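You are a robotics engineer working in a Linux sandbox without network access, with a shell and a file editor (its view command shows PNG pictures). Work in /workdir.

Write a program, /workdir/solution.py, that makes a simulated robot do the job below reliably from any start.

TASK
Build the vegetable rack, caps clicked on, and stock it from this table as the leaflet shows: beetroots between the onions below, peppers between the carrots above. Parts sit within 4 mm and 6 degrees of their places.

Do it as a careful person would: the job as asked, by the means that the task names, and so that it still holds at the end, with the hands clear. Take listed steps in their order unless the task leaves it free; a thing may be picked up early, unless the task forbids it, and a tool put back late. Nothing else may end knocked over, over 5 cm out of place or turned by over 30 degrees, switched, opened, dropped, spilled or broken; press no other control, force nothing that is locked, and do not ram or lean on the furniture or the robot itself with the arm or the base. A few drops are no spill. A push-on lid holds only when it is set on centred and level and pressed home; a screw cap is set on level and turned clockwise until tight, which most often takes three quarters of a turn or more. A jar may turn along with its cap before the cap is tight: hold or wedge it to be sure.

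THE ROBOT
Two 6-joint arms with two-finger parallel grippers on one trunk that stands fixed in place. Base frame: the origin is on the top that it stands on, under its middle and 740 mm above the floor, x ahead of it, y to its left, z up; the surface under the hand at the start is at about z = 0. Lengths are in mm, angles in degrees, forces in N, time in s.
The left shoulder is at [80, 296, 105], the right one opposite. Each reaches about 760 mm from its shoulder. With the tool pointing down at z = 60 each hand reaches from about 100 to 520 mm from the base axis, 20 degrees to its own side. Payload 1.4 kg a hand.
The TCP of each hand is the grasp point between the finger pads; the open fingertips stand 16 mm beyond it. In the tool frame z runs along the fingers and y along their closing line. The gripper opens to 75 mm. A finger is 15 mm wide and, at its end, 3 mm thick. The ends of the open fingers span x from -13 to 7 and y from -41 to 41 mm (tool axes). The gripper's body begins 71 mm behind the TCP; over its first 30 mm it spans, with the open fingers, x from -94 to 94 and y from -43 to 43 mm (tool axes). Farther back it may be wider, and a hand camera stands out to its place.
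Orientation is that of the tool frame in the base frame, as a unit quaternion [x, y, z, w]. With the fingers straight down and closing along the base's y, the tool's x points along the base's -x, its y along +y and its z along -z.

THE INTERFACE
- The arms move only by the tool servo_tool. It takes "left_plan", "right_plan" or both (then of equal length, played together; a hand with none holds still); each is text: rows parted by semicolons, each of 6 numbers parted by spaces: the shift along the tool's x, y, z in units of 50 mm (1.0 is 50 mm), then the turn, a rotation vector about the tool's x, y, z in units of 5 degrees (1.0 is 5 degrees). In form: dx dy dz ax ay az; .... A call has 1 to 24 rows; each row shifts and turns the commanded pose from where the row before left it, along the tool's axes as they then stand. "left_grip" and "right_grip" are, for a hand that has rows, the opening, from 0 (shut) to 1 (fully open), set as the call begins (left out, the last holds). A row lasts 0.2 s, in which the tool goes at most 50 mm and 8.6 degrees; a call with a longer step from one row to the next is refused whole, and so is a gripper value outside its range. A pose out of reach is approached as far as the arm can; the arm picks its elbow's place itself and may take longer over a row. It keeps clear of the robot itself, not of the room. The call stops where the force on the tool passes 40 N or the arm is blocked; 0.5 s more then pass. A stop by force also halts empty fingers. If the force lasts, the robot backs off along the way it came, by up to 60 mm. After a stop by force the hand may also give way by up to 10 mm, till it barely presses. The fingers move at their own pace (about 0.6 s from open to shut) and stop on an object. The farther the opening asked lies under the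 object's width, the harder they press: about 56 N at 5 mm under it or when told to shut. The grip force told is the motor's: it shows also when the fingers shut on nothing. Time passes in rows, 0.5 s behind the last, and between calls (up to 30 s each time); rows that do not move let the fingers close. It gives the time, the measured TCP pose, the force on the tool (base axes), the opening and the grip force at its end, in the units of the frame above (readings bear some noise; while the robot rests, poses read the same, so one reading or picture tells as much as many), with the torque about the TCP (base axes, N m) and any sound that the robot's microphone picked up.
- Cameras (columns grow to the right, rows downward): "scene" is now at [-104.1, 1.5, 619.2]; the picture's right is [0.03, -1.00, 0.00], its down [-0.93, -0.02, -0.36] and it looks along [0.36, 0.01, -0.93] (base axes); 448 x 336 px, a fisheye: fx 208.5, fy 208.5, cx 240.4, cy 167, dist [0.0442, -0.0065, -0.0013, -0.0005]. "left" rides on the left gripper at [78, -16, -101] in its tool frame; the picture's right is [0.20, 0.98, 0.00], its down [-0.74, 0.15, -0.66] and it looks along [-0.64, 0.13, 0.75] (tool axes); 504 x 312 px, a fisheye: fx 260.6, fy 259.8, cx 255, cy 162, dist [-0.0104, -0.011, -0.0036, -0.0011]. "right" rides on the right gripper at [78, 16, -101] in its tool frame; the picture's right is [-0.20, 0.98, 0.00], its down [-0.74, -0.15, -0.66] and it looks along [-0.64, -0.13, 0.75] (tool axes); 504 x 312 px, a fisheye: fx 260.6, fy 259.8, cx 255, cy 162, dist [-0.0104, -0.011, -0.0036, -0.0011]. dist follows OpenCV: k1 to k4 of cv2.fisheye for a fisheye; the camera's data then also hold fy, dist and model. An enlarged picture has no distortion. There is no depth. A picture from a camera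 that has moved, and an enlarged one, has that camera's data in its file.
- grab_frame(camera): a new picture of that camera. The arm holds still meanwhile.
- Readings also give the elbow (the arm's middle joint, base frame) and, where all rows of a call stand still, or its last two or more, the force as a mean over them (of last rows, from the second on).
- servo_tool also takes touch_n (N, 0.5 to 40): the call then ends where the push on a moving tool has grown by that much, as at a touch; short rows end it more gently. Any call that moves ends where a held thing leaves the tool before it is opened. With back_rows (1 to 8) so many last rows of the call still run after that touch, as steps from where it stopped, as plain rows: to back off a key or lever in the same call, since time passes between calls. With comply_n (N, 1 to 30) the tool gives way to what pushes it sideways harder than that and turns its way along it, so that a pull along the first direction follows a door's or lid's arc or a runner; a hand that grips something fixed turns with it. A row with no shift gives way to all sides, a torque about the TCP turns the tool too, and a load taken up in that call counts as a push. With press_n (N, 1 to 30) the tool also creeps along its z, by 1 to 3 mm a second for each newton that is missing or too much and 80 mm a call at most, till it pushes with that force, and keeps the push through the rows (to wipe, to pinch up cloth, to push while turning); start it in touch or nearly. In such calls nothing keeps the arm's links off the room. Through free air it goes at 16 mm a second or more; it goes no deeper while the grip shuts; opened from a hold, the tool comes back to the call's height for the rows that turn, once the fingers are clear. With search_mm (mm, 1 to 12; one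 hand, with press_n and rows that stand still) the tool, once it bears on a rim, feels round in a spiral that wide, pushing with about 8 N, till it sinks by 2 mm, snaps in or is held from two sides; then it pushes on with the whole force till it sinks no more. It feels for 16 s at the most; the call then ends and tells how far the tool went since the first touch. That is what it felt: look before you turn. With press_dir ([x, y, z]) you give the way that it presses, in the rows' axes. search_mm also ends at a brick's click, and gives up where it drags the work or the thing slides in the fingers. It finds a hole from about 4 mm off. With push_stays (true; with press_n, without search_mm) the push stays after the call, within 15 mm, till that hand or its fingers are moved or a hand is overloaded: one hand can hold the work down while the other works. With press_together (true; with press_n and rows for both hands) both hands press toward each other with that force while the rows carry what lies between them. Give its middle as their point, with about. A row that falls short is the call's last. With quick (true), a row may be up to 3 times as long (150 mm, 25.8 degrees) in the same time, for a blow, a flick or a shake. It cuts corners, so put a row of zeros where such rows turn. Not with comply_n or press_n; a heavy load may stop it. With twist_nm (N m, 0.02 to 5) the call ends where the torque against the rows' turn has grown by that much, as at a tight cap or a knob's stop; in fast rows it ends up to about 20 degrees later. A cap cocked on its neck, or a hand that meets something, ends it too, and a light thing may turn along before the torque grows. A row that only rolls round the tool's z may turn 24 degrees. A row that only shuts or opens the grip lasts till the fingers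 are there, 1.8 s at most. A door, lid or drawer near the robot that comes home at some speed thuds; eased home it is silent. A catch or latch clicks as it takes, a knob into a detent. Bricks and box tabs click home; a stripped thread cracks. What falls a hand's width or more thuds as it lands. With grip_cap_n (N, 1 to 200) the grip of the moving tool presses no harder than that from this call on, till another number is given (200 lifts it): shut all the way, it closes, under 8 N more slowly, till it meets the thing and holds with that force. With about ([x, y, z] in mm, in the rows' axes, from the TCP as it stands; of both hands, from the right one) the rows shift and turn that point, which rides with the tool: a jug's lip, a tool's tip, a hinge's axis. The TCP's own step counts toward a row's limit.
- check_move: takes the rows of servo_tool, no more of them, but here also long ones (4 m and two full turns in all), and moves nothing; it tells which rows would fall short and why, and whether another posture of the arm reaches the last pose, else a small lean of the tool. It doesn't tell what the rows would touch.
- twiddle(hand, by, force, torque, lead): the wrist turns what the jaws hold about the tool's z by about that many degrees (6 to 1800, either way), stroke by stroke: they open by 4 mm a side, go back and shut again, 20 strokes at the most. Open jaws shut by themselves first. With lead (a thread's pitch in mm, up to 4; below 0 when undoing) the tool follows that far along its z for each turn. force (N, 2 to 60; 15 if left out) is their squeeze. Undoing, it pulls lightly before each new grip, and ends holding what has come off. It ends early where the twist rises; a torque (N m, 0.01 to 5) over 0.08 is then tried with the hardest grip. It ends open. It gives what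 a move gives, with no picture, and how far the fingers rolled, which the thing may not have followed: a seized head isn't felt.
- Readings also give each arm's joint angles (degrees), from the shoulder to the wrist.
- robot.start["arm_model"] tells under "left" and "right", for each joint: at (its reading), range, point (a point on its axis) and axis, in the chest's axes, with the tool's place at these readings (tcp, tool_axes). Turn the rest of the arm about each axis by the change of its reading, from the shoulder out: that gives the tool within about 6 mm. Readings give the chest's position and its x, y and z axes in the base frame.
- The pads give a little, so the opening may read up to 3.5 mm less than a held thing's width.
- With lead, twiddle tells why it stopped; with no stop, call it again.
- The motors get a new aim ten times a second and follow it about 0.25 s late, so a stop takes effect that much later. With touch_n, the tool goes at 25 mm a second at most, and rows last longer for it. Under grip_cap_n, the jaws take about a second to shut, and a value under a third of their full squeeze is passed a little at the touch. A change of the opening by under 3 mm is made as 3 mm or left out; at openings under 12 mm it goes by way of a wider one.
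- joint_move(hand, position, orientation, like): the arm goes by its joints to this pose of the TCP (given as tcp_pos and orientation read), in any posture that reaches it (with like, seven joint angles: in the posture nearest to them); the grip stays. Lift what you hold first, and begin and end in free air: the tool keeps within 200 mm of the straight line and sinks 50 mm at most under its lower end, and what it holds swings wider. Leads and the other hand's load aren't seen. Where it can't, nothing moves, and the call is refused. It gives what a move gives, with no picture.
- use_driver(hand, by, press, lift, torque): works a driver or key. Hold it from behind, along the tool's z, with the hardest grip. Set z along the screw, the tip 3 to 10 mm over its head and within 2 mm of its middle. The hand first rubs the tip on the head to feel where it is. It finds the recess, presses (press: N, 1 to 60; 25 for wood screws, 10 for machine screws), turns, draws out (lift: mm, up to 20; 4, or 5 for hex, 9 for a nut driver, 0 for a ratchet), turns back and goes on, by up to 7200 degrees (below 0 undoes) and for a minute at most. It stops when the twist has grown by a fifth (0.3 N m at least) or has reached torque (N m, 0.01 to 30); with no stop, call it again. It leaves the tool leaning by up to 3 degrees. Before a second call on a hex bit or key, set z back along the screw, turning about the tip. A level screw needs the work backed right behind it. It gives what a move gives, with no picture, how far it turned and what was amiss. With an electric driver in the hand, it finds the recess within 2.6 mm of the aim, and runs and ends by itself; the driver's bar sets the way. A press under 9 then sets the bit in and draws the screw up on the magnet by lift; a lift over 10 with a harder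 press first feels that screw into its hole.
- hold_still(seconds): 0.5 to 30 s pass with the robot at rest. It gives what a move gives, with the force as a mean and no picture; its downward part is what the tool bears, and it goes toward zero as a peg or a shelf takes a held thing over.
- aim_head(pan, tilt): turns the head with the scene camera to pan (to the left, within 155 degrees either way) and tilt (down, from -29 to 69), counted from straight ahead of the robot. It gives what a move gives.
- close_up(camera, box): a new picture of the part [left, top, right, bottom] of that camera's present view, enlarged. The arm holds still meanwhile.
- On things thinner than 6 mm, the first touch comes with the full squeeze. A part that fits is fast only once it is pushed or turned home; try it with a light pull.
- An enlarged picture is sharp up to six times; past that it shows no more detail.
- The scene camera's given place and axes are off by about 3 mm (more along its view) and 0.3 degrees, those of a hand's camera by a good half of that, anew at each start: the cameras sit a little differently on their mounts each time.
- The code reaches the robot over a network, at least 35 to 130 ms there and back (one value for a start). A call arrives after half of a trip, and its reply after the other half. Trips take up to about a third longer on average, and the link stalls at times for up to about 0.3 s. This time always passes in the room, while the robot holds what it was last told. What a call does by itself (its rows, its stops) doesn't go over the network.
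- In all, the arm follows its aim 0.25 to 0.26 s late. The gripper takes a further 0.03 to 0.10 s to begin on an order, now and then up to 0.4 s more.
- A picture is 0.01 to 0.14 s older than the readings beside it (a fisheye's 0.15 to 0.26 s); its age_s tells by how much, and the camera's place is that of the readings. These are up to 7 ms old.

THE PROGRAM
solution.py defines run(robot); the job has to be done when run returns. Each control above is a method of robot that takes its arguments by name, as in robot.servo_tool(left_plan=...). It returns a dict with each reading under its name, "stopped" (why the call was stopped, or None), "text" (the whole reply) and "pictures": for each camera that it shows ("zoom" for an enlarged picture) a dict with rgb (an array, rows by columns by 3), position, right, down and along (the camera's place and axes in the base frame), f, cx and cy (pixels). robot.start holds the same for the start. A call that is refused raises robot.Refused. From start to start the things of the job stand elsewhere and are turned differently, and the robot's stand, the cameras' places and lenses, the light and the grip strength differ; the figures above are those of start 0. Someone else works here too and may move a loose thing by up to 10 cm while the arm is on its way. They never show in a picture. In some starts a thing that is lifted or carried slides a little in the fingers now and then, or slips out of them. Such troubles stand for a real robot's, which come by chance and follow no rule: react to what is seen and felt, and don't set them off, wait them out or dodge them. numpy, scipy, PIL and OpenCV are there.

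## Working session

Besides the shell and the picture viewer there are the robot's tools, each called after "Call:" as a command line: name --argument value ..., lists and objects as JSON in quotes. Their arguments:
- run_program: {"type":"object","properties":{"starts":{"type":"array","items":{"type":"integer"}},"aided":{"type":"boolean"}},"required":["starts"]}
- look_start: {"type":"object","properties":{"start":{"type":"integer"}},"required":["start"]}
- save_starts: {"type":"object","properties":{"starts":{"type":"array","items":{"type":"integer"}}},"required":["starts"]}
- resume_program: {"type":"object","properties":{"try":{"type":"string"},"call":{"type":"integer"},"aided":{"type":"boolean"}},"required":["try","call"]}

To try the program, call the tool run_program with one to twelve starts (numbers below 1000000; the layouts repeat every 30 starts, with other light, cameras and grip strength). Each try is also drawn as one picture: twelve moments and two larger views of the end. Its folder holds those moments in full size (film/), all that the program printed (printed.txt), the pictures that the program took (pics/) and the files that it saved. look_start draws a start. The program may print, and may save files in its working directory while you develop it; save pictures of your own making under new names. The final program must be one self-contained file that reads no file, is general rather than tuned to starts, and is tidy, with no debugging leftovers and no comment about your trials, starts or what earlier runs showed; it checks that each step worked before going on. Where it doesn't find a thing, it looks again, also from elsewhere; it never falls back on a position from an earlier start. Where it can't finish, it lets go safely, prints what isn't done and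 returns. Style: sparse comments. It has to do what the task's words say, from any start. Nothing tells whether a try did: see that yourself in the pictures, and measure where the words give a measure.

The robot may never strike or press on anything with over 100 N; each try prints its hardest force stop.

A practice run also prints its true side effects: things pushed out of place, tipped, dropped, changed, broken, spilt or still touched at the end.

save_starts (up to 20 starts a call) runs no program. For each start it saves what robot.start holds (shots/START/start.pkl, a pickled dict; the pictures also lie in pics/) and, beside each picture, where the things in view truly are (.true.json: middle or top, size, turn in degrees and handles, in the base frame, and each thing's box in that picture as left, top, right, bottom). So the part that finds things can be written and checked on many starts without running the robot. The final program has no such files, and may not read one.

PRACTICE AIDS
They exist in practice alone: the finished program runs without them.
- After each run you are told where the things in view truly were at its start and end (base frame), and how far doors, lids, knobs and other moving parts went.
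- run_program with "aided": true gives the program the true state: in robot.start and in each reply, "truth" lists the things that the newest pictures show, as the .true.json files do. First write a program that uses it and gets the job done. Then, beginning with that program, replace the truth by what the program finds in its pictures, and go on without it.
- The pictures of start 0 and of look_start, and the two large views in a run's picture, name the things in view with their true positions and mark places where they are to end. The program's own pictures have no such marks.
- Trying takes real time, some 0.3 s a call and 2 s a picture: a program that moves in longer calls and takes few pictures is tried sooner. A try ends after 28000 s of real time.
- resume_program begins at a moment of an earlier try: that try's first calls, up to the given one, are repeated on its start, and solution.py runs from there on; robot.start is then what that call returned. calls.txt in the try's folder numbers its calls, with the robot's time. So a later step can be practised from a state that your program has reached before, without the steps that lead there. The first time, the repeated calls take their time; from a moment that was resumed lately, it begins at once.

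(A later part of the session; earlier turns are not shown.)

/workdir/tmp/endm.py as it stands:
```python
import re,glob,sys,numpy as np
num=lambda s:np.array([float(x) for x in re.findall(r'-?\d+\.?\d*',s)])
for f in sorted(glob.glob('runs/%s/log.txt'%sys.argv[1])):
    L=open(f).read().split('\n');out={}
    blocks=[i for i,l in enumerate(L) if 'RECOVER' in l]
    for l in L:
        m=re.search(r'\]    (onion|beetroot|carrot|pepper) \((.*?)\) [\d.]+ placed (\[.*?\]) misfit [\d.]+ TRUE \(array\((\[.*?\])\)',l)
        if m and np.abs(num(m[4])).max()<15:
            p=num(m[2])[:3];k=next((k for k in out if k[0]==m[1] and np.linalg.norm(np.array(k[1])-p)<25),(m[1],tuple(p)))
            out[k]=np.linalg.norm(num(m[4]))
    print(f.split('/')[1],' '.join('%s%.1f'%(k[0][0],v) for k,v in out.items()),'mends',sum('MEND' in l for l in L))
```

Call:
run_program --starts '[121,144,117,118,119,126,136,143,122,128,130,146]' --aided true

```text
start 121: the program ran to its end; ended at 1547 s after 1096 calls; force stops 0; side effects: none; picture: runs/026_start121/film.png
truly, at the start (base frame, mm): green basket middle [232.0, 51.0, 31.0], turned -98.0 degrees; yellow basket middle [306.0, 304.0, 31.0], turned 1.0 degrees; rack post middle [168.0, 438.0, 101.0], turned -91.0 degrees; rack post middle [228.0, 437.0, 101.0], turned -91.0 degrees; rack post middle [288.0, 437.0, 101.0], turned -91.0 degrees; rack post middle [348.0, 436.0, 101.0], turned -91.0 degrees; red onion middle [189.0, -201.0, 29.0], turned -91.0 degrees; red onion middle [290.0, -277.0, 29.0], turned 69.0 degrees; red onion middle [282.0, -361.0, 29.0], turned 109.0 degrees; red onion middle [380.0, -286.0, 29.0], turned -171.0 degrees; beetroot middle [187.0, -279.0, 27.0], turned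 -52.0 degrees; beetroot middle [390.0, -202.0, 27.0], turned 148.0 degrees; green pepper middle [290.0, -199.0, 42.0], turned 28.0 degrees; carrot middle [392.0, 63.0, 14.0], turned -74.0 degrees; carrot middle [477.0, 54.0, 14.0], turned 96.0 degrees; post cap middle [407.0, -45.0, 9.0], turned -89.0 degrees
truly, at the end (base frame, mm): green basket middle [232.0, 51.0, 31.0], turned -98.0 degrees; yellow basket middle [232.0, 51.0, 157.0], turned -98.0 degrees; rack post middle [201.0, 184.0, 107.0], turned 177.0 degrees; rack post middle [263.0, -81.0, 107.0], turned 172.0 degrees; rack post middle [164.0, -67.0, 107.0], turned -161.0 degrees; rack post middle [300.0, 169.0, 107.0], turned -133.0 degrees; red onion middle [209.0, 130.0, 29.0], turned 121.0 degrees; red onion middle [188.0, -15.0, 29.0], turned 110.0 degrees; beetroot middle [198.0, 57.0, 27.0], turned -40.0 degrees; green pepper middle [224.0, 5.0, 168.0], turned 11.0 degrees; green pepper middle [238.0, 93.0, 168.0], turned 72.0 degrees; carrot middle [281.0, 43.0, 144.0], turned 83.0 degrees; carrot middle [184.0, 60.0, 144.0], turned 83.0 degrees; post cap middle [164.0, -67.0, 199.0], turned -53.0 degrees; post cap middle [300.0, 169.0, 200.0], turned -51.0 degrees; post cap middle [263.0, -81.0, 200.0], turned -130.0 degrees
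[1096 1543s] END real 2501s

start 144: the program ran to its end; ended at 558 s after 429 calls; force stops 0; side effects: none; picture: runs/026_start144/film.png
truly, at the start (base frame, mm): green basket middle [241.0, 77.0, 31.0], turned -95.0 degrees; yellow basket middle [292.0, 351.0, 31.0], turned -3.0 degrees; rack post middle [216.0, 496.0, 101.0], turned -85.0 degrees; rack post middle [275.0, 501.0, 101.0], turned -85.0 degrees; rack post middle [335.0, 507.0, 101.0], turned -85.0 degrees; rack post middle [395.0, 512.0, 101.0], turned -85.0 degrees; red onion middle [216.0, -174.0, 29.0], turned -92.0 degrees; red onion middle [316.0, -251.0, 29.0], turned 68.0 degrees; red onion middle [307.0, -335.0, 29.0], turned 108.0 degrees; red onion middle [405.0, -262.0, 29.0], turned -172.0 degrees; beetroot middle [213.0, -251.0, 27.0], turned -53.0 degrees; beetroot middle [417.0, -177.0, 27.0], turned 147.0 degrees; green pepper middle [207.0, -338.0, 42.0], turned -13.0 degrees; green pepper middle [317.0, -173.0, 42.0], turned 27.0 degrees; carrot middle [378.0, 87.0, 14.0], turned -84.0 degrees; carrot middle [480.0, 94.0, 14.0], turned 94.0 degrees
truly, at the end (base frame, mm): green basket middle [183.0, 104.0, 31.0], turned -93.0 degrees; yellow basket middle [292.0, 351.0, 31.0], turned -3.0 degrees; rack post middle [216.0, 496.0, 101.0], turned -85.0 degrees; rack post middle [275.0, 501.0, 101.0], turned -85.0 degrees; rack post middle [335.0, 507.0, 101.0], turned -85.0 degrees; rack post middle [395.0, 512.0, 101.0], turned -85.0 degrees; red onion middle [153.0, 177.0, 29.0], turned 146.0 degrees; red onion middle [220.0, 176.0, 29.0], turned 156.0 degrees; red onion middle [146.0, 33.0, 29.0], turned 125.0 degrees; red onion middle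 [212.0, 30.0, 29.0], turned 155.0 degrees; beetroot middle [150.0, 106.0, 27.0], turned -36.0 degrees; beetroot middle [216.0, 103.0, 27.0], turned 48.0 degrees; green pepper middle [207.0, -338.0, 42.0], turned -13.0 degrees; green pepper middle [317.0, -173.0, 42.0], turned 27.0 degrees; carrot middle [518.0, 387.0, 14.0], turned -90.0 degrees; carrot middle [480.0, 94.0, 14.0], turned 94.0 degrees
[38 55s] SETBACK the green basket is not where it was
[342 522s] SETBACK no way to move a post
[359 522s] SETBACK no way to move a post
[376 522s] SETBACK no way to move a post
[394 522s] SETBACK no way to move a post
[411 522s] SETBACK no way to move a post
Not done: 4 x post, 1 x yellow, 4 x cap, 2 x carrot, 2 x pepper
[429 522s] END real 958s

start 117: the program ran to its end; ended at 1547 s after 1024 calls; force stops 0; side effects: none; picture: runs/026_start117/film.png
truly, at the start (base frame, mm): green basket middle [259.0, -23.0, 31.0], turned -84.0 degrees; yellow basket middle [350.0, 236.0, 31.0], turned -1.0 degrees; rack post middle [282.0, 416.0, 101.0], turned -96.0 degrees; rack post middle [342.0, 410.0, 101.0], turned -96.0 degrees; rack post middle [401.0, 404.0, 101.0], turned -96.0 degrees; rack post middle [461.0, 397.0, 101.0], turned -96.0 degrees; red onion middle [207.0, -246.0, 29.0], turned -89.0 degrees; red onion middle [312.0, -318.0, 29.0], turned 71.0 degrees; red onion middle [307.0, -402.0, 29.0], turned 111.0 degrees; red onion middle [401.0, -324.0, 29.0], turned -169.0 degrees; beetroot middle [209.0, -324.0, 27.0], turned -50.0 degrees; beetroot middle [409.0, -239.0, 27.0], turned 150.0 degrees; green pepper middle [208.0, -410.0, 42.0], turned -10.0 degrees; green pepper middle [309.0, -241.0, 42.0], turned 30.0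 degrees; carrot middle [410.0, 13.0, 14.0], turned -101.0 degrees; carrot middle [479.0, 0.0, 14.0], turned 87.0 degrees
truly, at the end (base frame, mm): green basket middle [259.0, -23.0, 31.0], turned -84.0 degrees; yellow basket middle [260.0, -22.0, 157.0], turned -84.0 degrees; rack post middle [322.0, -143.0, 107.0], turned -174.0 degrees; rack post middle [222.0, -153.0, 107.0], turned -171.0 degrees; rack post middle [197.0, 98.0, 107.0], turned -147.0 degrees; red onion middle [217.0, 48.0, 29.0], turned 137.0 degrees; red onion middle [232.0, -99.0, 29.0], turned 126.0 degrees; beetroot middle [226.0, -25.0, 27.0], turned -90.0 degrees; green pepper middle [255.0, 22.0, 168.0], turned 126.0 degrees; green pepper middle [264.0, -66.0, 168.0], turned 66.0 degrees; carrot middle [209.0, -29.0, 144.0], turned 96.0 degrees; carrot middle [309.0, -18.0, 144.0], turned 96.0 degrees; post cap middle [322.0, -143.0, 200.0], turned 6.0 degrees; post cap middle [198.0, 99.0, 200.0], turned -117.0 degrees; post cap middle [297.0, 109.0, 200.0], turned -50.0 degrees; post cap middle [222.0, -153.0, 200.0], turned -139.0 degrees
[334 499s] SETBACK the cap is not where it was
[1024 1544s] END real 2373s

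start 118: the program ran to its end; ended at 1565 s after 1071 calls; force stops 0; side effects: none; picture: runs/026_start118/film.png
truly, at the start (base frame, mm): green basket middle [229.0, -61.0, 31.0], turned -78.0 degrees; yellow basket middle [325.0, 211.0, 31.0], turned 0.0 degrees; rack post middle [218.0, 356.0, 101.0], turned -94.0 degrees; rack post middle [278.0, 351.0, 101.0], turned -94.0 degrees; rack post middle [337.0, 347.0, 101.0], turned -94.0 degrees; rack post middle [397.0, 343.0, 101.0], turned -94.0 degrees; red onion middle [229.0, -306.0, 29.0], turned -96.0 degrees; red onion middle [324.0, -390.0, 29.0], turned 64.0 degrees; red onion middle [309.0, -473.0, 29.0], turned 104.0 degrees; red onion middle [412.0, -407.0, 29.0], turned -176.0 degrees; beetroot middle [221.0, -384.0, 27.0], turned -57.0 degrees; beetroot middle [429.0, -324.0, 27.0], turned 143.0 degrees; green pepper middle [209.0, -470.0, 42.0], turned -17.0 degrees; green pepper middle [330.0, -313.0, 42.0], turned 23.0 degrees; carrot middle [395.0, -59.0, 14.0], turned -102.0 degrees; carrot middle [469.0, -32.0, 14.0], turned 90.0 degrees
truly, at the end (base frame, mm): green basket middle [229.0, -61.0, 31.0], turned -78.0 degrees; yellow basket middle [229.0, -60.0, 157.0], turned -78.0 degrees; rack post middle [207.0, -195.0, 107.0], turned 162.0 degrees; rack post middle [305.0, -173.0, 107.0], turned -168.0 degrees; rack post middle [251.0, 74.0, 107.0], turned -165.0 degrees; rack post middle [153.0, 52.0, 107.0], turned -138.0 degrees; red onion middle [179.0, 3.0, 29.0], turned 167.0 degrees; red onion middle [212.0, -140.0, 29.0], turned 136.0 degrees; red onion middle [246.0, 18.0, 29.0], turned -93.0 degrees; beetroot middle [195.0, -69.0, 27.0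], turned -104.0 degrees; green pepper middle [219.0, -18.0, 168.0], turned 88.0 degrees; green pepper middle [238.0, -104.0, 168.0], turned 67.0 degrees; carrot middle [181.0, -72.0, 144.0], turned 102.0 degrees; carrot middle [280.0, -50.0, 144.0], turned 103.0 degrees; post cap middle [306.0, -173.0, 200.0], turned -123.0 degrees; post cap middle [208.0, -194.0, 199.0], turned 134.0 degrees
[682 1012s] SETBACK the cap is not where it was
[1071 1560s] END real 2489s

start 119: the program ran to its end; ended at 1581 s after 1101 calls; force stops 0; side effects: none; picture: runs/026_start119/film.png
truly, at the start (base frame, mm): green basket middle [262.0, 47.0, 31.0], turned -86.0 degrees; yellow basket middle [333.0, 298.0, 31.0], turned -2.0 degrees; rack post middle [262.0, 472.0, 101.0], turned -99.0 degrees; rack post middle [322.0, 463.0, 101.0], turned -99.0 degrees; rack post middle [381.0, 453.0, 101.0], turned -99.0 degrees; rack post middle [440.0, 443.0, 101.0], turned -99.0 degrees; red onion middle [244.0, -206.0, 29.0], turned -99.0 degrees; red onion middle [335.0, -294.0, 29.0], turned 61.0 degrees; red onion middle [316.0, -376.0, 29.0], turned 101.0 degrees; red onion middle [422.0, -315.0, 29.0], turned -179.0 degrees; beetroot middle [232.0, -283.0, 27.0], turned -60.0 degrees; beetroot middle [444.0, -233.0, 27.0], turned 140.0 degrees; green pepper middle [217.0, -368.0, 42.0], turned -20.0 degrees; green pepper middle [345.0, -217.0, 42.0], turned 20.0 degrees; carrot middle [399.0, 25.0, 14.0], turned -98.0 degrees; carrot middle [481.0, 29.0, 14.0], turned 101.0 degrees
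truly, at the end (base frame, mm): green basket middle [262.0, 47.0, 31.0], turned -86.0 degrees; yellow basket middle [262.0, 48.0, 157.0], turned -86.0 degrees; rack post middle [320.0, -76.0, 107.0], turned -180.0 degrees; rack post middle [303.0, 177.0, 107.0], turned -152.0 degrees; rack post middle [220.0, -82.0, 107.0], turned -179.0 degrees; rack post middle [204.0, 170.0, 107.0], turned -151.0 degrees; red onion middle [221.0, 119.0, 29.0], turned 144.0 degrees; red onion middle [233.0, -26.0, 29.0], turned 135.0 degrees; beetroot middle [228.0, 46.0, 27.0], turned -126.0 degrees; green pepper middle [265.0, 5.0, 168.0], turned 129.0 degrees; green pepper middle [258.0, 92.0, 168.0], turned 65.0 degrees; carrot middle [209.0, 47.0, 144.0], turned 94.0 degrees; carrot middle [313.0, 50.0, 144.0], turned 94.0 degrees; post cap middle [204.0, 171.0, 200.0], turned 137.0 degrees; post cap middle [303.0, 177.0, 200.0], turned -77.0 degrees; post cap middle [320.0, -75.0, 200.0], turned 90.0 degrees
[1101 1577s] END real 2488s

start 126: the program ran to its end; ended at 1549 s after 1028 calls; force stops 0; side effects: none; picture: runs/026_start126/film.png
truly, at the start (base frame, mm): green basket middle [259.0, 55.0, 31.0], turned -94.0 degrees; yellow basket middle [283.0, 299.0, 31.0], turned -2.0 degrees; rack post middle [268.0, 447.0, 101.0], turned -87.0 degrees; rack post middle [328.0, 450.0, 101.0], turned -87.0 degrees; rack post middle [388.0, 453.0, 101.0], turned -87.0 degrees; rack post middle [448.0, 456.0, 101.0], turned -87.0 degrees; red onion middle [219.0, -194.0, 29.0], turned -84.0 degrees; red onion middle [330.0, -256.0, 29.0], turned 76.0 degrees; red onion middle [333.0, -341.0, 29.0], turned 116.0 degrees; red onion middle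 [419.0, -254.0, 29.0], turned -164.0 degrees; beetroot middle [227.0, -272.0, 27.0], turned -45.0 degrees; beetroot middle [419.0, -169.0, 27.0], turned 155.0 degrees; green pepper middle [234.0, -358.0, 42.0], turned -5.0 degrees; green pepper middle [319.0, -180.0, 42.0], turned 35.0 degrees; carrot middle [398.0, 51.0, 14.0], turned -93.0 degrees; carrot middle [479.0, 52.0, 14.0], turned 85.0 degrees
truly, at the end (base frame, mm): green basket middle [259.0, 55.0, 31.0], turned -94.0 degrees; yellow basket middle [260.0, 55.0, 157.0], turned 86.0 degrees; rack post middle [301.0, -75.0, 107.0], turned 179.0 degrees; rack post middle [319.0, 178.0, 107.0], turned -154.0 degrees; rack post middle [201.0, -68.0, 107.0], turned -179.0 degrees; rack post middle [219.0, 185.0, 107.0], turned -154.0 degrees; red onion middle [218.0, -16.0, 29.0], turned -178.0 degrees; red onion middle [230.0, 130.0, 29.0], turned -118.0 degrees; beetroot middle [224.0, 57.0, 27.0], turned -49.0 degrees; green pepper middle [261.0, 99.0, 168.0], turned 138.0 degrees; green pepper middle [255.0, 10.0, 168.0], turned 61.0 degrees; carrot middle [210.0, 59.0, 144.0], turned 86.0 degrees; carrot middle [309.0, 52.0, 144.0], turned 86.0 degrees; post cap middle [301.0, -75.0, 200.0], turned -179.0 degrees; post cap middle [219.0, 185.0, 200.0], turned 130.0 degrees; post cap middle [201.0, -67.0, 199.0], turned -91.0 degrees
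[1028 1546s] END real 2471s

start 136: the program ran to its end; ended at 1374 s after 923 calls; force stops 0; side effects: none; picture: runs/026_start136/film.png
truly, at the start (base frame, mm): green basket middle [257.0, -62.0, 31.0], turned -84.0 degrees; yellow basket middle [380.0, 204.0, 31.0], turned 8.0 degrees; rack post middle [260.0, 373.0, 101.0], turned -96.0 degrees; rack post middle [319.0, 367.0, 101.0], turned -96.0 degrees; rack post middle [379.0, 361.0, 101.0], turned -96.0 degrees; rack post middle [439.0, 355.0, 101.0], turned -96.0 degrees; red onion middle [218.0, -296.0, 29.0], turned -87.0 degrees; red onion middle [325.0, -364.0, 29.0], turned 73.0 degrees; red onion middle [323.0, -448.0, 29.0], turned 113.0 degrees; red onion middle [414.0, -367.0, 29.0], turned -167.0 degrees; beetroot middle [222.0, -374.0, 27.0], turned -48.0 degrees; beetroot middle [418.0, -281.0, 27.0], turned 152.0 degrees; green pepper middle [224.0, -460.0, 42.0], turned -8.0 degrees; green pepper middle [318.0, -287.0, 42.0], turned 32.0 degrees; carrot middle [392.0, -39.0, 14.0], turned -91.0 degrees; carrot middle [471.0, -58.0, 14.0], turned 91.0 degrees
truly, at the end (base frame, mm): green basket middle [257.0, -62.0, 31.0], turned -84.0 degrees; yellow basket middle [257.0, -62.0, 157.0], turned -84.0 degrees; rack post middle [220.0, -193.0, 107.0], turned 148.0 degrees; rack post middle [319.0, -183.0, 107.0], turned -174.0 degrees; rack post middle [195.0, 59.0, 107.0], turned -150.0 degrees; rack post middle [295.0, 69.0, 107.0], turned -150.0 degrees; red onion middle [232.0, -138.0, 29.0], turned 28.0 degrees; red onion middle [216.0, 7.0, 29.0], turned 169.0 degrees; red onion middle [284.0, 11.0, 29.0], turned -82.0 degrees; beetroot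 middle [292.0, -58.0, 27.0], turned 29.0 degrees; beetroot middle [223.0, -66.0, 27.0], turned -111.0 degrees; green pepper middle [254.0, -17.0, 168.0], turned 133.0 degrees; green pepper middle [264.0, -105.0, 168.0], turned 77.0 degrees; carrot middle [209.0, -66.0, 145.0], turned 95.0 degrees; carrot middle [308.0, -57.0, 144.0], turned 95.0 degrees; post cap middle [220.0, -193.0, 199.0], turned -164.0 degrees
[923 1372s] END real 2214s

start 143: the program ran to its end; ended at 1466 s after 1029 calls; force stops 0; side effects: none; picture: runs/026_start143/film.png
truly, at the start (base frame, mm): green basket middle [212.0, -5.0, 31.0], turned -173.0 degrees; yellow basket middle [254.0, 198.0, 31.0], turned 0.0 degrees; rack post middle [238.0, 376.0, 101.0], turned -92.0 degrees; rack post middle [298.0, 373.0, 101.0], turned -92.0 degrees; rack post middle [358.0, 371.0, 101.0], turned -92.0 degrees; rack post middle [417.0, 369.0, 101.0], turned -92.0 degrees; red onion middle [201.0, -323.0, 29.0], turned -80.0 degrees; red onion middle [315.0, -378.0, 29.0], turned 80.0 degrees; red onion middle [323.0, -462.0, 29.0], turned 120.0 degrees; red onion middle [405.0, -371.0, 29.0], turned -160.0 degrees; beetroot middle [214.0, -400.0, 27.0], turned -41.0 degrees; beetroot middle [399.0, -286.0, 27.0], turned 159.0 degrees; green pepper middle [226.0, -486.0, 42.0], turned -1.0 degrees; green pepper middle [301.0, -303.0, 42.0], turned 39.0 degrees; carrot middle [406.0, -57.0, 14.0], turned -97.0 degrees; carrot middle [478.0, -66.0, 14.0], turned 85.0 degrees
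truly, at the end (base frame, mm): green basket middle [212.0, -5.0, 31.0], turned -173.0 degrees; yellow basket middle [212.0, -5.0, 157.0], turned 6.0 degrees; rack post middle [332.0, 59.0, 107.0], turned -151.0 degrees; rack post middle [92.0, -69.0, 107.0], turned 152.0 degrees; rack post middle [343.0, -40.0, 107.0], turned -150.0 degrees; rack post middle [80.0, 30.0, 107.0], turned 179.0 degrees; red onion middle [143.0, -50.0, 29.0], turned -44.0 degrees; red onion middle [137.0, 22.0, 29.0], turned 92.0 degrees; green pepper middle [168.0, -11.0, 168.0], turned 155.0 degrees; green pepper middle [256.0, 0.0, 168.0], turned 102.0 degrees; carrot middle [219.0, -55.0, 144.0], turned -173.0 degrees; carrot middle [208.0, 45.0, 145.0], turned -174.0 degrees; post cap middle [81.0, 31.0, 200.0], turned -4.0 degrees; post cap middle [92.0, -69.0, 200.0], turned -73.0 degrees; post cap middle [343.0, -40.0, 200.0], turned -69.0 degrees; post cap middle [332.0, 59.0, 200.0], turned -105.0 degrees
[1029 1463s] END real 2405s

start 122: the program ran to its end; ended at 1663 s after 1058 calls; force stops 0; side effects: none; picture: runs/026_start122/film.png
truly, at the start (base frame, mm): green basket middle [251.0, -343.0, 31.0], turned -87.0 degrees; yellow basket middle [319.0, -85.0, 31.0], turned 177.0 degrees; rack post middle [244.0, 76.0, 101.0], turned -94.0 degrees; rack post middle [304.0, 72.0, 101.0], turned -94.0 degrees; rack post middle [364.0, 68.0, 101.0], turned -94.0 degrees; rack post middle [424.0, 64.0, 101.0], turned -94.0 degrees; red onion middle [142.0, -610.0, 29.0], turned -81.0 degrees; red onion middle [255.0, -666.0, 29.0], turned 79.0 degrees; red onion middle [262.0, -750.0, 29.0], turned 119.0 degrees; red onion middle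 [345.0, -660.0, 29.0], turned -161.0 degrees; beetroot middle [153.0, -687.0, 27.0], turned -42.0 degrees; beetroot middle [340.0, -575.0, 27.0], turned 158.0 degrees; green pepper middle [164.0, -772.0, 42.0], turned -2.0 degrees; green pepper middle [241.0, -590.0, 42.0], turned 38.0 degrees; carrot middle [410.0, -352.0, 14.0], turned -98.0 degrees; carrot middle [487.0, -347.0, 14.0], turned 83.0 degrees
truly, at the end (base frame, mm): green basket middle [251.0, -343.0, 31.0], turned -87.0 degrees; yellow basket middle [252.0, -343.0, 157.0], turned 93.0 degrees; rack post middle [209.0, -472.0, 107.0], turned 115.0 degrees; rack post middle [194.0, -220.0, 107.0], turned -117.0 degrees; rack post middle [294.0, -214.0, 107.0], turned -117.0 degrees; red onion middle [223.0, -419.0, 29.0], turned -48.0 degrees; red onion middle [279.0, -268.0, 29.0], turned 123.0 degrees; red onion middle [214.0, -274.0, 29.0], turned -98.0 degrees; red onion middle [288.0, -415.0, 29.0], turned -85.0 degrees; beetroot middle [218.0, -345.0, 27.0], turned -59.0 degrees; beetroot middle [286.0, -341.0, 27.0], turned -149.0 degrees; green pepper middle [251.0, -300.0, 168.0], turned 81.0 degrees; green pepper middle [255.0, -387.0, 168.0], turned 52.0 degrees; carrot middle [204.0, -346.0, 144.0], turned 93.0 degrees; carrot middle [303.0, -341.0, 144.0], turned 94.0 degrees; post cap middle [309.0, -467.0, 200.0], turned 1.0 degrees
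[584 960s] STOPPED stopped in row 3 (right hand): the held thing left the tool; the commanded pose is now the
[584 960s] SETBACK stopped in row 3 (right hand): the held thing left the tool; the commanded pose is now the
[632 1013s] SETBACK the yellow doesn't sit right
[1058 1657s] END real 2547s

start 128: the program ran to its end; ended at 1434 s after 932 calls; force stops 0; side effects: none; picture: runs/026_start128/film.png
truly, at the start (base frame, mm): green basket middle [270.0, -269.0, 31.0], turned -82.0 degrees; yellow basket middle [216.0, -4.0, 31.0], turned -174.0 degrees; rack post middle [230.0, 162.0, 101.0], turned -86.0 degrees; rack post middle [289.0, 166.0, 101.0], turned -86.0 degrees; rack post middle [349.0, 171.0, 101.0], turned -86.0 degrees; rack post middle [409.0, 175.0, 101.0], turned -86.0 degrees; red onion middle [218.0, -525.0, 29.0], turned -83.0 degrees; red onion middle [330.0, -585.0, 29.0], turned 77.0 degrees; red onion middle [334.0, -670.0, 29.0], turned 117.0 degrees; red onion middle [419.0, -582.0, 29.0], turned -163.0 degrees; beetroot middle [227.0, -603.0, 27.0], turned -44.0 degrees; beetroot middle [417.0, -497.0, 27.0], turned 156.0 degrees; green pepper middle [236.0, -689.0, 42.0], turned -4.0 degrees; green pepper middle [318.0, -509.0, 42.0], turned 36.0 degrees; carrot middle [408.0, -263.0, 14.0], turned -90.0 degrees; carrot middle [479.0, -250.0, 14.0], turned 87.0 degrees
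truly, at the end (base frame, mm): green basket middle [270.0, -269.0, 31.0], turned -82.0 degrees; yellow basket middle [270.0, -269.0, 157.0], turned 98.0 degrees; rack post middle [238.0, -401.0, 107.0], turned -172.0 degrees; rack post middle [337.0, -387.0, 107.0], turned -168.0 degrees; rack post middle [301.0, -136.0, 107.0], turned -118.0 degrees; rack post middle [202.0, -151.0, 107.0], turned -138.0 degrees; red onion middle [248.0, -344.0, 29.0], turned 34.0 degrees; red onion middle [294.0, -191.0, 29.0], turned 116.0 degrees; red onion middle [226.0, -203.0, 29.0], turned -55.0 degrees; beetroot middle [303.0, -264.0, 27.0], turned 14.0 degrees; beetroot middle [238.0, -274.0, 27.0], turned 93.0 degrees; green pepper middle [277.0, -313.0, 168.0], turned 60.0 degrees; green pepper middle [265.0, -226.0, 168.0], turned 72.0 degrees; carrot middle [320.0, -262.0, 144.0], turned 98.0 degrees; carrot middle [222.0, -276.0, 144.0], turned 98.0 degrees; post cap middle [337.0, -387.0, 199.0], turned 18.0 degrees
[932 1432s] END real 2256s

start 130: the program ran to its end; ended at 1465 s after 1009 calls; force stops 0; side effects: none; picture: runs/026_start130/film.png
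truly, at the start (base frame, mm): green basket middle [273.0, -337.0, 31.0], turned -96.0 degrees; yellow basket middle [305.0, -88.0, 31.0], turned -2.0 degrees; rack post middle [268.0, 65.0, 101.0], turned -88.0 degrees; rack post middle [328.0, 67.0, 101.0], turned -88.0 degrees; rack post middle [388.0, 70.0, 101.0], turned -88.0 degrees; rack post middle [448.0, 72.0, 101.0], turned -88.0 degrees; red onion middle [196.0, -571.0, 29.0], turned -97.0 degrees; red onion middle [288.0, -657.0, 29.0], turned 63.0 degrees; red onion middle [271.0, -740.0, 29.0], turned 103.0 degrees; red onion middle [376.0, -677.0, 29.0], turned -177.0 degrees; beetroot middle [185.0, -648.0, 27.0], turned -58.0 degrees; beetroot middle [395.0, -594.0, 27.0], turned 142.0 degrees; green pepper middle [171.0, -733.0, 42.0], turned -18.0 degrees; green pepper middle [296.0, -580.0, 42.0], turned 22.0 degrees; carrot middle [406.0, -350.0, 14.0], turned -87.0 degrees; carrot middle [487.0, -354.0, 14.0], turned 93.0 degrees
truly, at the end (base frame, mm): green basket middle [273.0, -337.0, 31.0], turned -96.0 degrees; yellow basket middle [273.0, -338.0, 157.0], turned -96.0 degrees; rack post middle [211.0, -458.0, 107.0], turned 174.0 degrees; rack post middle [310.0, -468.0, 107.0], turned -156.0 degrees; rack post middle [236.0, -207.0, 107.0], turned -103.0 degrees; rack post middle [336.0, -217.0, 107.0], turned -120.0 degrees; red onion middle [233.0, -407.0, 29.0], turned -64.0 degrees; red onion middle [248.0, -261.0, 29.0], turned -124.0 degrees; red onion middle [300.0, -413.0, 29.0], turned -142.0 degrees; beetroot middle [307.0, -340.0, 27.0], turned -4.0 degrees; beetroot middle [240.0, -333.0, 27.0], turned 176.0 degrees; green pepper middle [280.0, -294.0, 168.0],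 turned 66.0 degrees; green pepper middle [270.0, -382.0, 168.0], turned 42.0 degrees; carrot middle [225.0, -333.0, 144.0], turned 84.0 degrees; carrot middle [322.0, -342.0, 144.0], turned 84.0 degrees; post cap middle [336.0, -217.0, 200.0], turned -130.0 degrees
[1009 1462s] END real 2368s

start 146: the program ran to its end; ended at 1446 s after 920 calls; force stops 0; side effects: none; picture: runs/026_start146/film.png
truly, at the start (base frame, mm): green basket middle [249.0, -264.0, 31.0], turned -89.0 degrees; yellow basket middle [207.0, 27.0, 31.0], turned 173.0 degrees; rack post middle [163.0, 177.0, 101.0], turned -91.0 degrees; rack post middle [223.0, 175.0, 101.0], turned -91.0 degrees; rack post middle [283.0, 174.0, 101.0], turned -91.0 degrees; rack post middle [343.0, 172.0, 101.0], turned -91.0 degrees; red onion middle [140.0, -511.0, 29.0], turned -95.0 degrees; red onion middle [237.0, -593.0, 29.0], turned 66.0 degrees; red onion middle [224.0, -676.0, 29.0], turned 106.0 degrees; red onion middle [326.0, -608.0, 29.0], turned -174.0 degrees; beetroot middle [134.0, -589.0, 27.0], turned -56.0 degrees; beetroot middle [341.0, -524.0, 27.0], turned 144.0 degrees; green pepper middle [124.0, -675.0, 42.0], turned -16.0 degrees; green pepper middle [241.0, -516.0, 42.0], turned 24.0 degrees; carrot middle [392.0, -254.0, 14.0], turned -98.0 degrees; carrot middle [500.0, -233.0, 14.0], turned 92.0 degrees
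truly, at the end (base frame, mm): green basket middle [249.0, -264.0, 31.0], turned -89.0 degrees; yellow basket middle [250.0, -264.0, 157.0], turned 91.0 degrees; rack post middle [302.0, -389.0, 107.0], turned -179.0 degrees; rack post middle [296.0, -136.0, 107.0], turned -119.0 degrees; rack post middle [196.0, -139.0, 107.0], turned -144.0 degrees; red onion middle [215.0, -338.0, 29.0], turned 147.0 degrees; red onion middle [282.0, -189.0, 29.0], turned 108.0 degrees; red onion middle [214.0, -193.0, 29.0], turned -63.0 degrees; beetroot middle [217.0, -265.0, 27.0], turned -84.0 degrees; beetroot middle [285.0, -263.0, 27.0], turned -174.0 degrees; green pepper middle [253.0, -308.0, 168.0], turned 65.0 degrees; green pepper middle [249.0, -221.0, 168.0], turned 86.0 degrees; carrot middle [200.0, -266.0, 144.0], turned -88.0 degrees; carrot middle [301.0, -263.0, 144.0], turned -89.0 degrees; post cap middle [297.0, -136.0, 200.0], turned -84.0 degrees; post cap middle [303.0, -389.0, 200.0], turned -101.0 degrees
[920 1442s] END real 2313s
```

```bash
cd /workdir; python3 tmp/endm.py 'runs/026_*'; echo; grep -v "   fit\|   learn\|   slide\|   settle" runs/026_start144/log.txt | awk -F'[][ ]' '$2>=20' | cut -c1-190 | head -120
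```

```text
[21 19s]    green (242.3 78.0 0.0 h84.7 t0.0) 1.00
[21 19s]    holder (307.3 506.6 0.0 h5.5 t0.0) 1.00
[21 19s]    yellow (293.4 352.6 0.0 h177.5 t0.0) 1.00
[21 19s]    onion (215.0 -171.5 29.0 h0.0 t0.0) 0.97
[21 19s]    carrot (481.4 93.8 14.0 h-86.3 t90.0) 0.95
[21 19s]    pepper (316.6 -171.4 42.0 h0.0 t0.0) 0.94
[21 19s]    post (277.5 503.7 6.0 h5.5 t0.0) 0.94
[21 19s]    onion (316.7 -251.2 29.0 h0.0 t0.0) 0.94
[21 19s]    onion (406.4 -261.2 29.0 h0.0 t0.0) 0.93
[21 19s]    onion (306.7 -334.9 29.0 h0.0 t0.0) 0.93
[21 19s]    post (217.7 498.0 6.0 h5.5 t0.0) 0.93
[21 19s]    cap (475.8 -40.1 0.0 h0.0 t0.0) 0.91
[21 19s]    carrot (379.4 87.9 14.0 h95.6 t90.0) 0.91
[21 19s]    post (337.2 509.4 6.0 h5.5 t0.0) 0.90
[21 19s]    pepper (207.0 -334.9 42.0 h0.0 t0.0) 0.90
[21 19s]    cap (381.5 -78.2 0.0 h0.0 t0.0) 0.89
[21 19s]    beetroot (213.0 -251.2 27.0 h0.0 t0.0) 0.89
[21 19s]    post (396.9 515.1 6.0 h5.5 t0.0) 0.88
[21 19s]    cap (421.6 220.7 0.0 h0.0 t0.0) 0.87
[21 19s]    cap (473.8 282.9 0.0 h0.0 t0.0) 0.86
[21 19s]    beetroot (416.3 -175.4 27.0 h0.0 t0.0) 0.86
[21 19s]    tray (316.0 -260.0 0.0 h177.0 t0.0) 1.00
[21 19s]    room [array([835.,   0.,   0.]), array([   0. , -514.9,    0. ]), array([ 617.3, -130. ,  119.9])] missing {}
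[21 19s] SNAP 21
[21 19s]    route left 1 0.0s gaps [107.8  47.1]
[25 32s]    route left 2 0.2s gaps [75.9 57.5 41.9]
[29 40s]    route left 2 0.0s gaps [40.8 34.6 39.1]
[33 48s]    route left 3 0.3s gaps [36.6 65.9 37.6 25. ]
[38 55s] SETBACK the green basket is not where it was
[38 55s] SNAP 38
[38 55s] RECOVER
[38 55s]    route left 3 0.4s gaps [ 26.7  36.4 114.4 121.6]
[52 66s]    green (183.6 104.4 0.0 h87.1 t0.0) 1.00
[52 66s]    holder (307.4 506.8 0.0 h5.4 t0.0) 1.00
[52 66s]    yellow (293.4 352.6 0.0 h177.5 t0.0) 1.00
[52 66s]    onion (215.0 -171.5 29.0 h0.0 t0.0) 0.96
[52 66s]    cap (475.8 -40.1 0.0 h0.0 t0.0) 0.96
[52 66s]    carrot (481.3 93.7 14.0 h-86.2 t90.0) 0.96
[52 66s]    cap (381.5 -78.2 0.0 h0.0 t0.0) 0.95
[52 66s]    onion (316.7 -251.2 29.0 h0.0 t0.0) 0.94
[52 66s]    pepper (316.6 -171.4 42.0 h0.0 t0.0) 0.94
[52 66s]    post (277.5 504.0 6.0 h5.4 t0.0) 0.94
[52 66s]    onion (406.4 -261.2 29.0 h0.0 t0.0) 0.94
[52 66s]    carrot (378.3 88.0 14.0 h97.5 t90.0) 0.93
[52 66s]    post (217.8 498.3 6.0 h5.4 t0.0) 0.92
[52 66s]    onion (306.7 -334.9 29.0 h0.0 t0.0) 0.92
[52 66s]    beetroot (213.0 -251.2 27.0 h0.0 t0.0) 0.90
[52 66s]    post (337.2 509.6 6.0 h5.4 t0.0) 0.89
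[52 66s]    pepper (207.0 -334.9 42.0 h0.0 t0.0) 0.89
[52 66s]    cap (473.8 282.9 0.0 h0.0 t0.0) 0.89
[52 66s]    cap (421.6 220.7 0.0 h0.0 t0.0) 0.89
[52 66s]    post (397.0 515.3 6.0 h5.4 t0.0) 0.88
[52 66s]    beetroot (416.3 -175.4 27.0 h0.0 t0.0) 0.86
[52 66s]    tray (316.0 -260.0 0.0 h177.0 t0.0) 1.00
[52 66s]    room [array([835.,   0.,   0.]), array([   0. , -514.9,    0. ]), array([ 617.3, -130. ,  119.9])] missing {}
[52 66s] SNAP 52
[52 66s]    route left 2 0.2s gaps [121.4  55.7  27.7]
[57 80s]    route left 1 0.0s gaps [24.7 46.7]
[60 85s]    route left 1 0.1s gaps [46.4 43.4]
[64 92s]    route left 1 0.0s gaps [ 42.6 120.4]
[66 102s]    route right 2 0.2s gaps [-11.8  15.3  41.8]
[71 111s]    route right 1 0.0s gaps [69.  35.2]
[74 116s]    route right 1 0.0s gaps [34.2 50. ]
[78 124s]    route right 2 0.1s gaps [49.1 43.2 29.9]
[82 128s]    route right 2 0.1s gaps [31.1 70.4 24.5]
[86 134s]    route right 2 0.1s gaps [32.4 47.7 27.1]
[90 139s]    route right 2 0.0s gaps [31.3 68.3 36.6]
[94 144s]    route right 2 0.0s gaps [40.9 45.8 21.7]
[98 149s] TAKE left onion (215.0 -171.5 29.0 h0.0 t0.0) -> (153.2 179.0 29.2 h-92.9 t0.0) slot cost 1.9 2.6 pitch 75 75 [69 35 80 50 92 99] [ 53  -8 134  64  78 -40]
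[98 149s]    route right 2 0.3s gaps [19.2 30.4 16.4]
[101 162s]    route left 2 0.0s gaps [120.6 105.2  36.6]
[104 171s]    recheck onion (213.8 -172.6 29.0 h0.0 t0.0) ([216.0, -174.0, 29.0], array([ 2.2, -1.4,  0. ]), -92.0, 16)
[108 178s]    fingers 0 -> 48.7 19.4
[109 181s] SNAP 109
[109 181s]    route left 2 0.0s gaps [39.5 38.3 14.3]
[115 188s]    gauge (156.3 177.0 74.3 h-93.0 t1.1) grip moved [-1.1 -0.3 -0.2 -0.  -0.1 -0.3] TRUE ([154.0, 175.0, 72.0], array([-2.3, -2. , -2.3]), 145.0, 17) (array([-0.4, -0.3, -0.2]),)
[122 199s]    fingers 59.2 -> 58.8 0.0
[124 202s]    recheck onion (155.7 178.0 29.2 h0.0 t0.0) ([153.0, 177.0, 29.0], array([-2.7, -1. , -0.2]), 146.0, 16)
[124 202s] PLACED onion (155.7 178.0 29.2 h0.0 t0.0) local [-0.8 -2.6 -0. ] misfit 0.67 TRUE (array([-1.7, -0.2,  0. ]), 146.0, 16)
[124 202s] SNAP 124
[124 202s] TAKE right onion (316.7 -251.2 29.0 h0.0 t0.0) -> (221.1 175.4 29.2 h177.1 t0.0) slot cost 1.0 4.0 pitch 75 75 [ 23  -8 135  39  95 -68] [  75   37   78   51   86 -102]
[124 202s]    route left 2 0.2s gaps [ 29.1 116.1 120.9]
[127 213s]    route right 2 0.1s gaps [14.3 30.1 36.6]
[131 222s]    recheck onion (315.7 -252.0 29.0 h0.0 t0.0) ([316.0, -251.0, 29.0], array([0.3, 1. , 0. ]), 68.0, 16)
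[137 231s]    fingers 0 -> 48.2 18.8
[138 234s] SNAP 138
[138 234s]    route right 5 1.0s gaps [35.5 79.  80.9 30.9 24.  15. ]
[147 246s]    gauge (220.3 176.9 79.0 h177.5 t1.0) grip moved [-1.2  0.8  1.   0.2 -0.   0. ] TRUE ([217.0, 178.0, 78.0], array([-3.3,  1.1, -1. ]), 156.0, 17) (array([-0.4, -0.3, -0.2]),)
[155 258s]    fingers 58.7 -> 58.3 0.0
[157 262s]    recheck onion (222.2 176.7 29.2 h-0.0 t0.0) ([220.0, 176.0, 29.0], array([-2.2, -0.7, -0.2]), 156.0, 16)
[157 262s] PLACED onion (222.2 176.7 29.2 h-0.0 t0.0) local [ 1.3 -1.1 -0. ] misfit 0.43 TRUE (array([0.8, 0.8, 0. ]), 156.0, 16)
[157 262s] SNAP 157
[157 262s] TAKE right onion (306.7 -334.9 29.0 h0.0 t0.0) -> (145.8 33.0 29.2 h47.1 t0.0) slot cost 0.0 0.8 pitch 90 90 [ -3   7 119  55  90 -33] [72 27 92 61 89 25]
[157 262s]    route right 2 0.1s gaps [32.7 96.8 27.4]
[160 272s]    recheck onion (307.2 -336.7 29.0 h-0.0 t0.0) ([307.0, -335.0, 29.0], array([-0.2,  1.7, -0. ]), 108.0, 16)
[164 279s]    fingers 0 -> 49.9 20.3
[165 281s] SNAP 165
[165 281s]    route right 3 0.3s gaps [26.7 48.5 93.5 16.6]
[172 291s]    gauge (149.3 38.0 77.2 h47.1 t1.7) grip moved [ 1.3  1.3  0.3  0.   0.  -0.1] TRUE ([149.0, 38.0, 77.0], array([-0.3,  0. , -0.2]), 125.0, 15) (array([-0.5, -0.4, -0.2]),)
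[179 301s]    fingers 60.4 -> 60.0 0.1
[181 304s]    recheck onion (146.4 33.4 29.2 h0.0 t0.0) ([146.0, 33.0, 29.0], array([-0.4, -0.4, -0.2]), 125.0, 16)
[181 304s] PLACED onion (146.4 33.4 29.2 h0.0 t0.0) local [ 0.2 -0.6  0. ] misfit 0.15 TRUE (array([ 0.2, -0.8,  0. ]), 125.0, 16)
[181 304s] SNAP 181
[181 304s] TAKE right onion (406.4 -261.2 29.0 h0.0 t0.0) -> (213.8 29.8 29.2 h37.1 t0.0) slot cost 1.2 4.1 pitch 72 72 [ 12   9 118  36  89 -59] [ 70  30  88  62 107  31]
[181 304s]    route right 2 0.0s gaps [22.  86.1 34.5]
[184 310s]    recheck onion (407.3 -262.6 29.0 h-0.0 t0.0) ([405.0, -262.0, 29.0], array([-2.3,  0.6,  0. ]), -172.0, 16)
[189 318s]    fingers 0 -> 49.7 19.7
[190 320s] SNAP 190
[190 320s]    route right 2 0.3s gaps [42.6 99.5 16. ]
[196 327s]    gauge (213.7 29.9 80.8 h37.5 t1.4) grip moved [ 0.  -0.4  0.3  0.   0.  -0.1] TRUE ([213.0, 29.0, 81.0], array([-0.7, -0.9,  0.2]), 155.0, 14) (array([-0.5, -0.4, -0.3]),)
[201 335s]    fingers 60.2 -> 60.7 0.0
[203 338s]    recheck onion (214.1 30.6 29.3 h-0.0 t0.0) ([212.0, 30.0, 29.0], array([-2.1, -0.6, -0.3]), 155.0, 16)
[203 338s] PLACED onion (214.1 30.6 29.3 h-0.0 t0.0) local [ 0.8 -0.2  0. ] misfit 0.20 TRUE (array([0.6, 1.2, 0. ]), 155.0, 16)
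[203 338s] SNAP 203
[203 338s] SNAP 203
[203 338s] RECOVER
[203 338s]    route right 4 0.5s gaps [27.6 38.6 64.9 44.3 14.6]
[222 350s]    green (183.4 104.3 0.3 h87.1 t0.0) 1.00
[222 350s]    holder (307.4 506.8 -0.0 h5.4 t0.0) 1.00
[222 350s]    yellow (293.4 352.6 0.0 h177.5 t0.0) 1.00
```

```bash
cd /workdir; cat tmp/endm.py | head -30; cat tmp/st.py; grep -v "   fit\|   learn\|   slide\|   settle" runs/026_start144/log.txt | awk -F'[][ ]' '$2>=290 && $2<=345' | cut -c1-190 | head -70
```

```text
import re,glob,sys,numpy as np
num=lambda s:np.array([float(x) for x in re.findall(r'-?\d+\.?\d*',s)])
for f in sorted(glob.glob('runs/%s/log.txt'%sys.argv[1])):
    L=open(f).read().split('\n');out={}
    blocks=[i for i,l in enumerate(L) if 'RECOVER' in l]
    for l in L:
        m=re.search(r'\]    (onion|beetroot|carrot|pepper) \((.*?)\) [\d.]+ placed (\[.*?\]) misfit [\d.]+ TRUE \(array\((\[.*?\])\)',l)
        if m and np.abs(num(m[4])).max()<15:
            p=num(m[2])[:3];k=next((k for k in out if k[0]==m[1] and np.linalg.norm(np.array(k[1])-p)<25),(m[1],tuple(p)))
            out[k]=np.linalg.norm(num(m[4]))
    print(f.split('/')[1],' '.join('%s%.1f'%(k[0][0],v) for k,v in out.items()),'mends',sum('MEND' in l for l in L))
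import sys,pickle,glob,io,zlib
for f in sorted(glob.glob('/workdir/src/p*.py')): exec(open(f).read())
np.set_printoptions(precision=1,suppress=True,linewidth=200)
class U(pickle.Unpickler):
    def persistent_load(s,i): return None if i in('robot','none') else globals()[i]
def load(run,n):
    S=pickle.load(open(f'/workdir/runs/{run}/states.pkl','rb'));n=max(k for k in S if k<=n)
    j=U(io.BytesIO(zlib.decompress(S[n]))).load()
    j.table.__dict__.setdefault('phantoms',[])
    for a in j.arms: a.__dict__.setdefault('sore',[])
    j.table.room=j.table.room[:6]
    return j
def short(T): return '(%.1f %.1f %.1f h%.1f t%.1f)' % (*T[:3, 3], heading(T), tilt(T))
def pitch(T): return np.degrees(np.arcsin(-T[2, 2]))
def log(run): return {n:(name,kw,r,aims) for n,name,kw,r,aims in pickle.load(open(f'/workdir/runs/{run}/log.pkl','rb'))}
import json
from PIL import Image
def picture(path):
    p=json.load(open(path[:-4]+'.json'));p['rgb']=np.array(Image.open(path).convert('RGB'));return p
def overview(run,j,k=0):
    p=picture(sorted(glob.glob(f'/workdir/runs/{run}/pics/*_scene.png'))[k]);pose=camera_pose(p)
    j.table.overview=Shot(p,j.table.correction@pose,j.table.doubt);return j.table.overview
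[298 456s]    green (183.4 104.3 0.4 h87.1 t0.0) 1.00
[298 456s]    holder (307.3 506.8 -0.0 h5.4 t0.0) 1.00
[298 456s]    yellow (293.4 352.5 0.1 h177.5 t0.0) 1.00
[298 456s]    onion (154.5 177.6 29.4 h0.0 t0.1) 0.96 placed [-1.3 -1.5 -0. ] misfit 0.49 TRUE (array([-1.7, -0.2,  0. ]), 146.0, 16)
[298 456s]    onion (222.1 176.6 29.4 h-0.0 t0.1) 0.94 placed [ 1.2 -1.  -0. ] misfit 0.39 TRUE (array([0.8, 0.8, 0. ]), 156.0, 16)
[298 456s]    onion (213.7 30.8 29.3 h0.0 t0.0) 0.94 placed [1.1 0.1 0. ] misfit 0.28 TRUE (array([0.6, 1.2, 0. ]), 155.0, 16)
[298 456s]    onion (146.7 33.5 29.3 h0.0 t0.1) 0.92 placed [ 0.5 -0.9  0. ] misfit 0.25 TRUE (array([ 0.2, -0.8,  0. ]), 125.0, 16)
[298 456s]    beetroot (150.4 107.0 27.4 h0.0 t0.0) 0.88 placed [ 1.  -0.8  0. ] misfit 0.33 TRUE (array([ 0.3, -0.9,  0. ]), -36.0, 0)
[298 456s]    beetroot (217.6 104.1 27.4 h0.0 t0.0) 0.86 placed [ 1.5 -0.2 -0. ] misfit 0.37 TRUE (array([0.7, 1. , 0. ]), 48.0, 0)
[298 456s]    cap (475.8 -40.1 0.0 h0.0 t0.0) 0.96
[298 456s]    carrot (481.4 93.7 14.0 h-86.2 t90.0) 0.96
[298 456s]    cap (381.5 -78.2 0.0 h0.0 t0.0) 0.94
[298 456s]    post (277.4 504.0 6.0 h5.4 t0.0) 0.94
[298 456s]    pepper (316.6 -171.4 42.0 h0.0 t0.0) 0.93
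[298 456s]    carrot (378.3 88.2 14.0 h97.6 t90.0) 0.93
[298 456s]    post (217.7 498.4 6.0 h5.4 t0.0) 0.92
[298 456s]    pepper (207.0 -334.9 42.0 h0.0 t0.0) 0.90
[298 456s]    cap (421.6 220.7 0.0 h0.0 t0.0) 0.88
[298 456s]    post (396.9 515.3 6.0 h5.4 t0.0) 0.88
[298 456s]    post (337.2 509.7 6.0 h5.4 t0.0) 0.88
[298 456s]    cap (473.8 282.9 0.0 h0.0 t0.0) 0.88
[298 456s]    tray (316.0 -260.0 0.0 h177.0 t0.0) 1.00
[298 456s]    room [array([835.,   0.,   0.]), array([   0. , -514.9,    0. ]), array([ 617.3, -130. ,  119.9])] missing {}
[298 456s] SNAP 298
[298 456s] TAKE left carrot (378.3 88.2 14.0 h97.6 t90.0) -> (520.0 390.0 14.0 h90.0 t90.0) SPOT cost 0.1 8.5 pitch 90 90 [ 37  29  91  60  89 -43] [ -9  45  66  70  90 -96]
[298 456s]    route left 1 0.0s gaps [120.7  52.7]
[301 479s]    recheck carrot (379.3 85.8 14.0 h94.9 t89.8) ([378.0, 87.0, 14.0], array([-1.3,  1.2,  0. ]), -84.0, 9)
[306 487s]    fingers 0 -> 28.3 20.6
[307 490s] SNAP 307
[307 490s]    route left 2 0.1s gaps [28.4 82.1 44.4]
[311 496s]    gauge (521.4 387.5 58.4 h-37.6 t90.2) grip moved [-1.2  0.9 -2.2 -0.4  0.5 -0.6] TRUE ([521.0, 386.0, 58.0], array([-0.4, -1.5, -0.4]), -91.0, 10) (array([-0.4, -0.3, -0.4]),)
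[321 510s]    fingers 37.6 -> 38.2 0.1
[323 513s]    recheck carrot (521.3 388.7 14.0 h87.6 t89.8) ([518.0, 387.0, 14.0], array([-3.3, -1.7,  0. ]), -90.0, 9)
[323 513s] PLACED carrot (521.3 388.7 14.0 h87.6 t89.8) local LOOSE misfit -1.00 TRUE ([518.0, 387.0, 14.0], array([-3.3, -1.7,  0. ]), -90.0, 9)
[323 513s] SNAP 323
[323 513s] SNAP 323
[323 513s] RECOVER
[323 513s]    route left 2 0.0s gaps [ 52.8 106.  120.7]
[342 522s]    green (183.4 104.4 0.4 h87.1 t0.0) 1.00
[342 522s]    holder (307.4 506.8 -0.0 h5.4 t0.0) 1.00
[342 522s]    yellow (293.4 352.6 0.1 h177.5 t0.0) 1.00
[342 522s]    onion (154.5 177.6 29.4 h0.0 t0.1) 0.96 placed [-1.3 -1.4 -0. ] misfit 0.48 TRUE (array([-1.7, -0.2,  0. ]), 146.0, 16)
[342 522s]    onion (222.1 176.7 29.4 h0.0 t0.1) 0.94 placed [ 1.2 -1.  -0.1] misfit 0.38 TRUE (array([0.8, 0.8, 0. ]), 156.0, 16)
[342 522s]    onion (213.7 30.8 29.4 h0.0 t0.1) 0.94 placed [1.1 0.2 0. ] misfit 0.28 TRUE (array([0.6, 1.2, 0. ]), 155.0, 16)
[342 522s]    onion (146.6 33.5 29.4 h0.0 t0.1) 0.92 placed [ 0.4 -0.8  0. ] misfit 0.22 TRUE (array([ 0.2, -0.8,  0. ]), 125.0, 16)
[342 522s]    beetroot (150.4 107.1 27.4 h0.0 t0.0) 0.88 placed [ 1.1 -0.8  0. ] misfit 0.34 TRUE (array([ 0.3, -0.9,  0. ]), -36.0, 0)
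[342 522s]    beetroot (217.6 104.1 27.4 h0.0 t0.0) 0.86 placed [ 1.5 -0.2  0. ] misfit 0.37 TRUE (array([0.7, 1. , 0. ]), 48.0, 0)
[342 522s]    cap (475.8 -40.1 0.0 h0.0 t0.0) 0.95
[342 522s]    cap (381.5 -78.2 0.0 h0.0 t0.0) 0.94
[342 522s]    post (277.5 504.0 6.0 h5.4 t0.0) 0.94
[342 522s]    pepper (316.6 -171.4 42.0 h0.0 t0.0) 0.93
[342 522s]    carrot (519.4 390.2 14.0 h89.7 t90.0) 0.93
[342 522s]    post (217.8 498.3 6.0 h5.4 t0.0) 0.92
[342 522s]    post (337.2 509.7 6.0 h5.4 t0.0) 0.90
[342 522s]    pepper (209.0 -336.9 42.0 h0.0 t0.0) 0.90
[342 522s]    cap (421.6 220.7 0.0 h0.0 t0.0) 0.89
[342 522s]    carrot (481.3 93.0 14.0 h-86.2 t90.0) 0.89
[342 522s]    post (396.9 515.3 6.0 h5.4 t0.0) 0.88
[342 522s]    cap (473.8 282.9 0.0 h0.0 t0.0) 0.86
[342 522s]    tray (316.0 -260.0 0.0 h177.0 t0.0) 1.00
[342 522s]    room [array([835.,   0.,   0.]), array([   0. , -514.9,    0. ]), array([ 617.3, -130. ,  119.9])] missing {}
[342 522s] SNAP 342
[342 522s] SETBACK no way to move a post
[342 522s] SNAP 342
[342 522s] RECOVER
```

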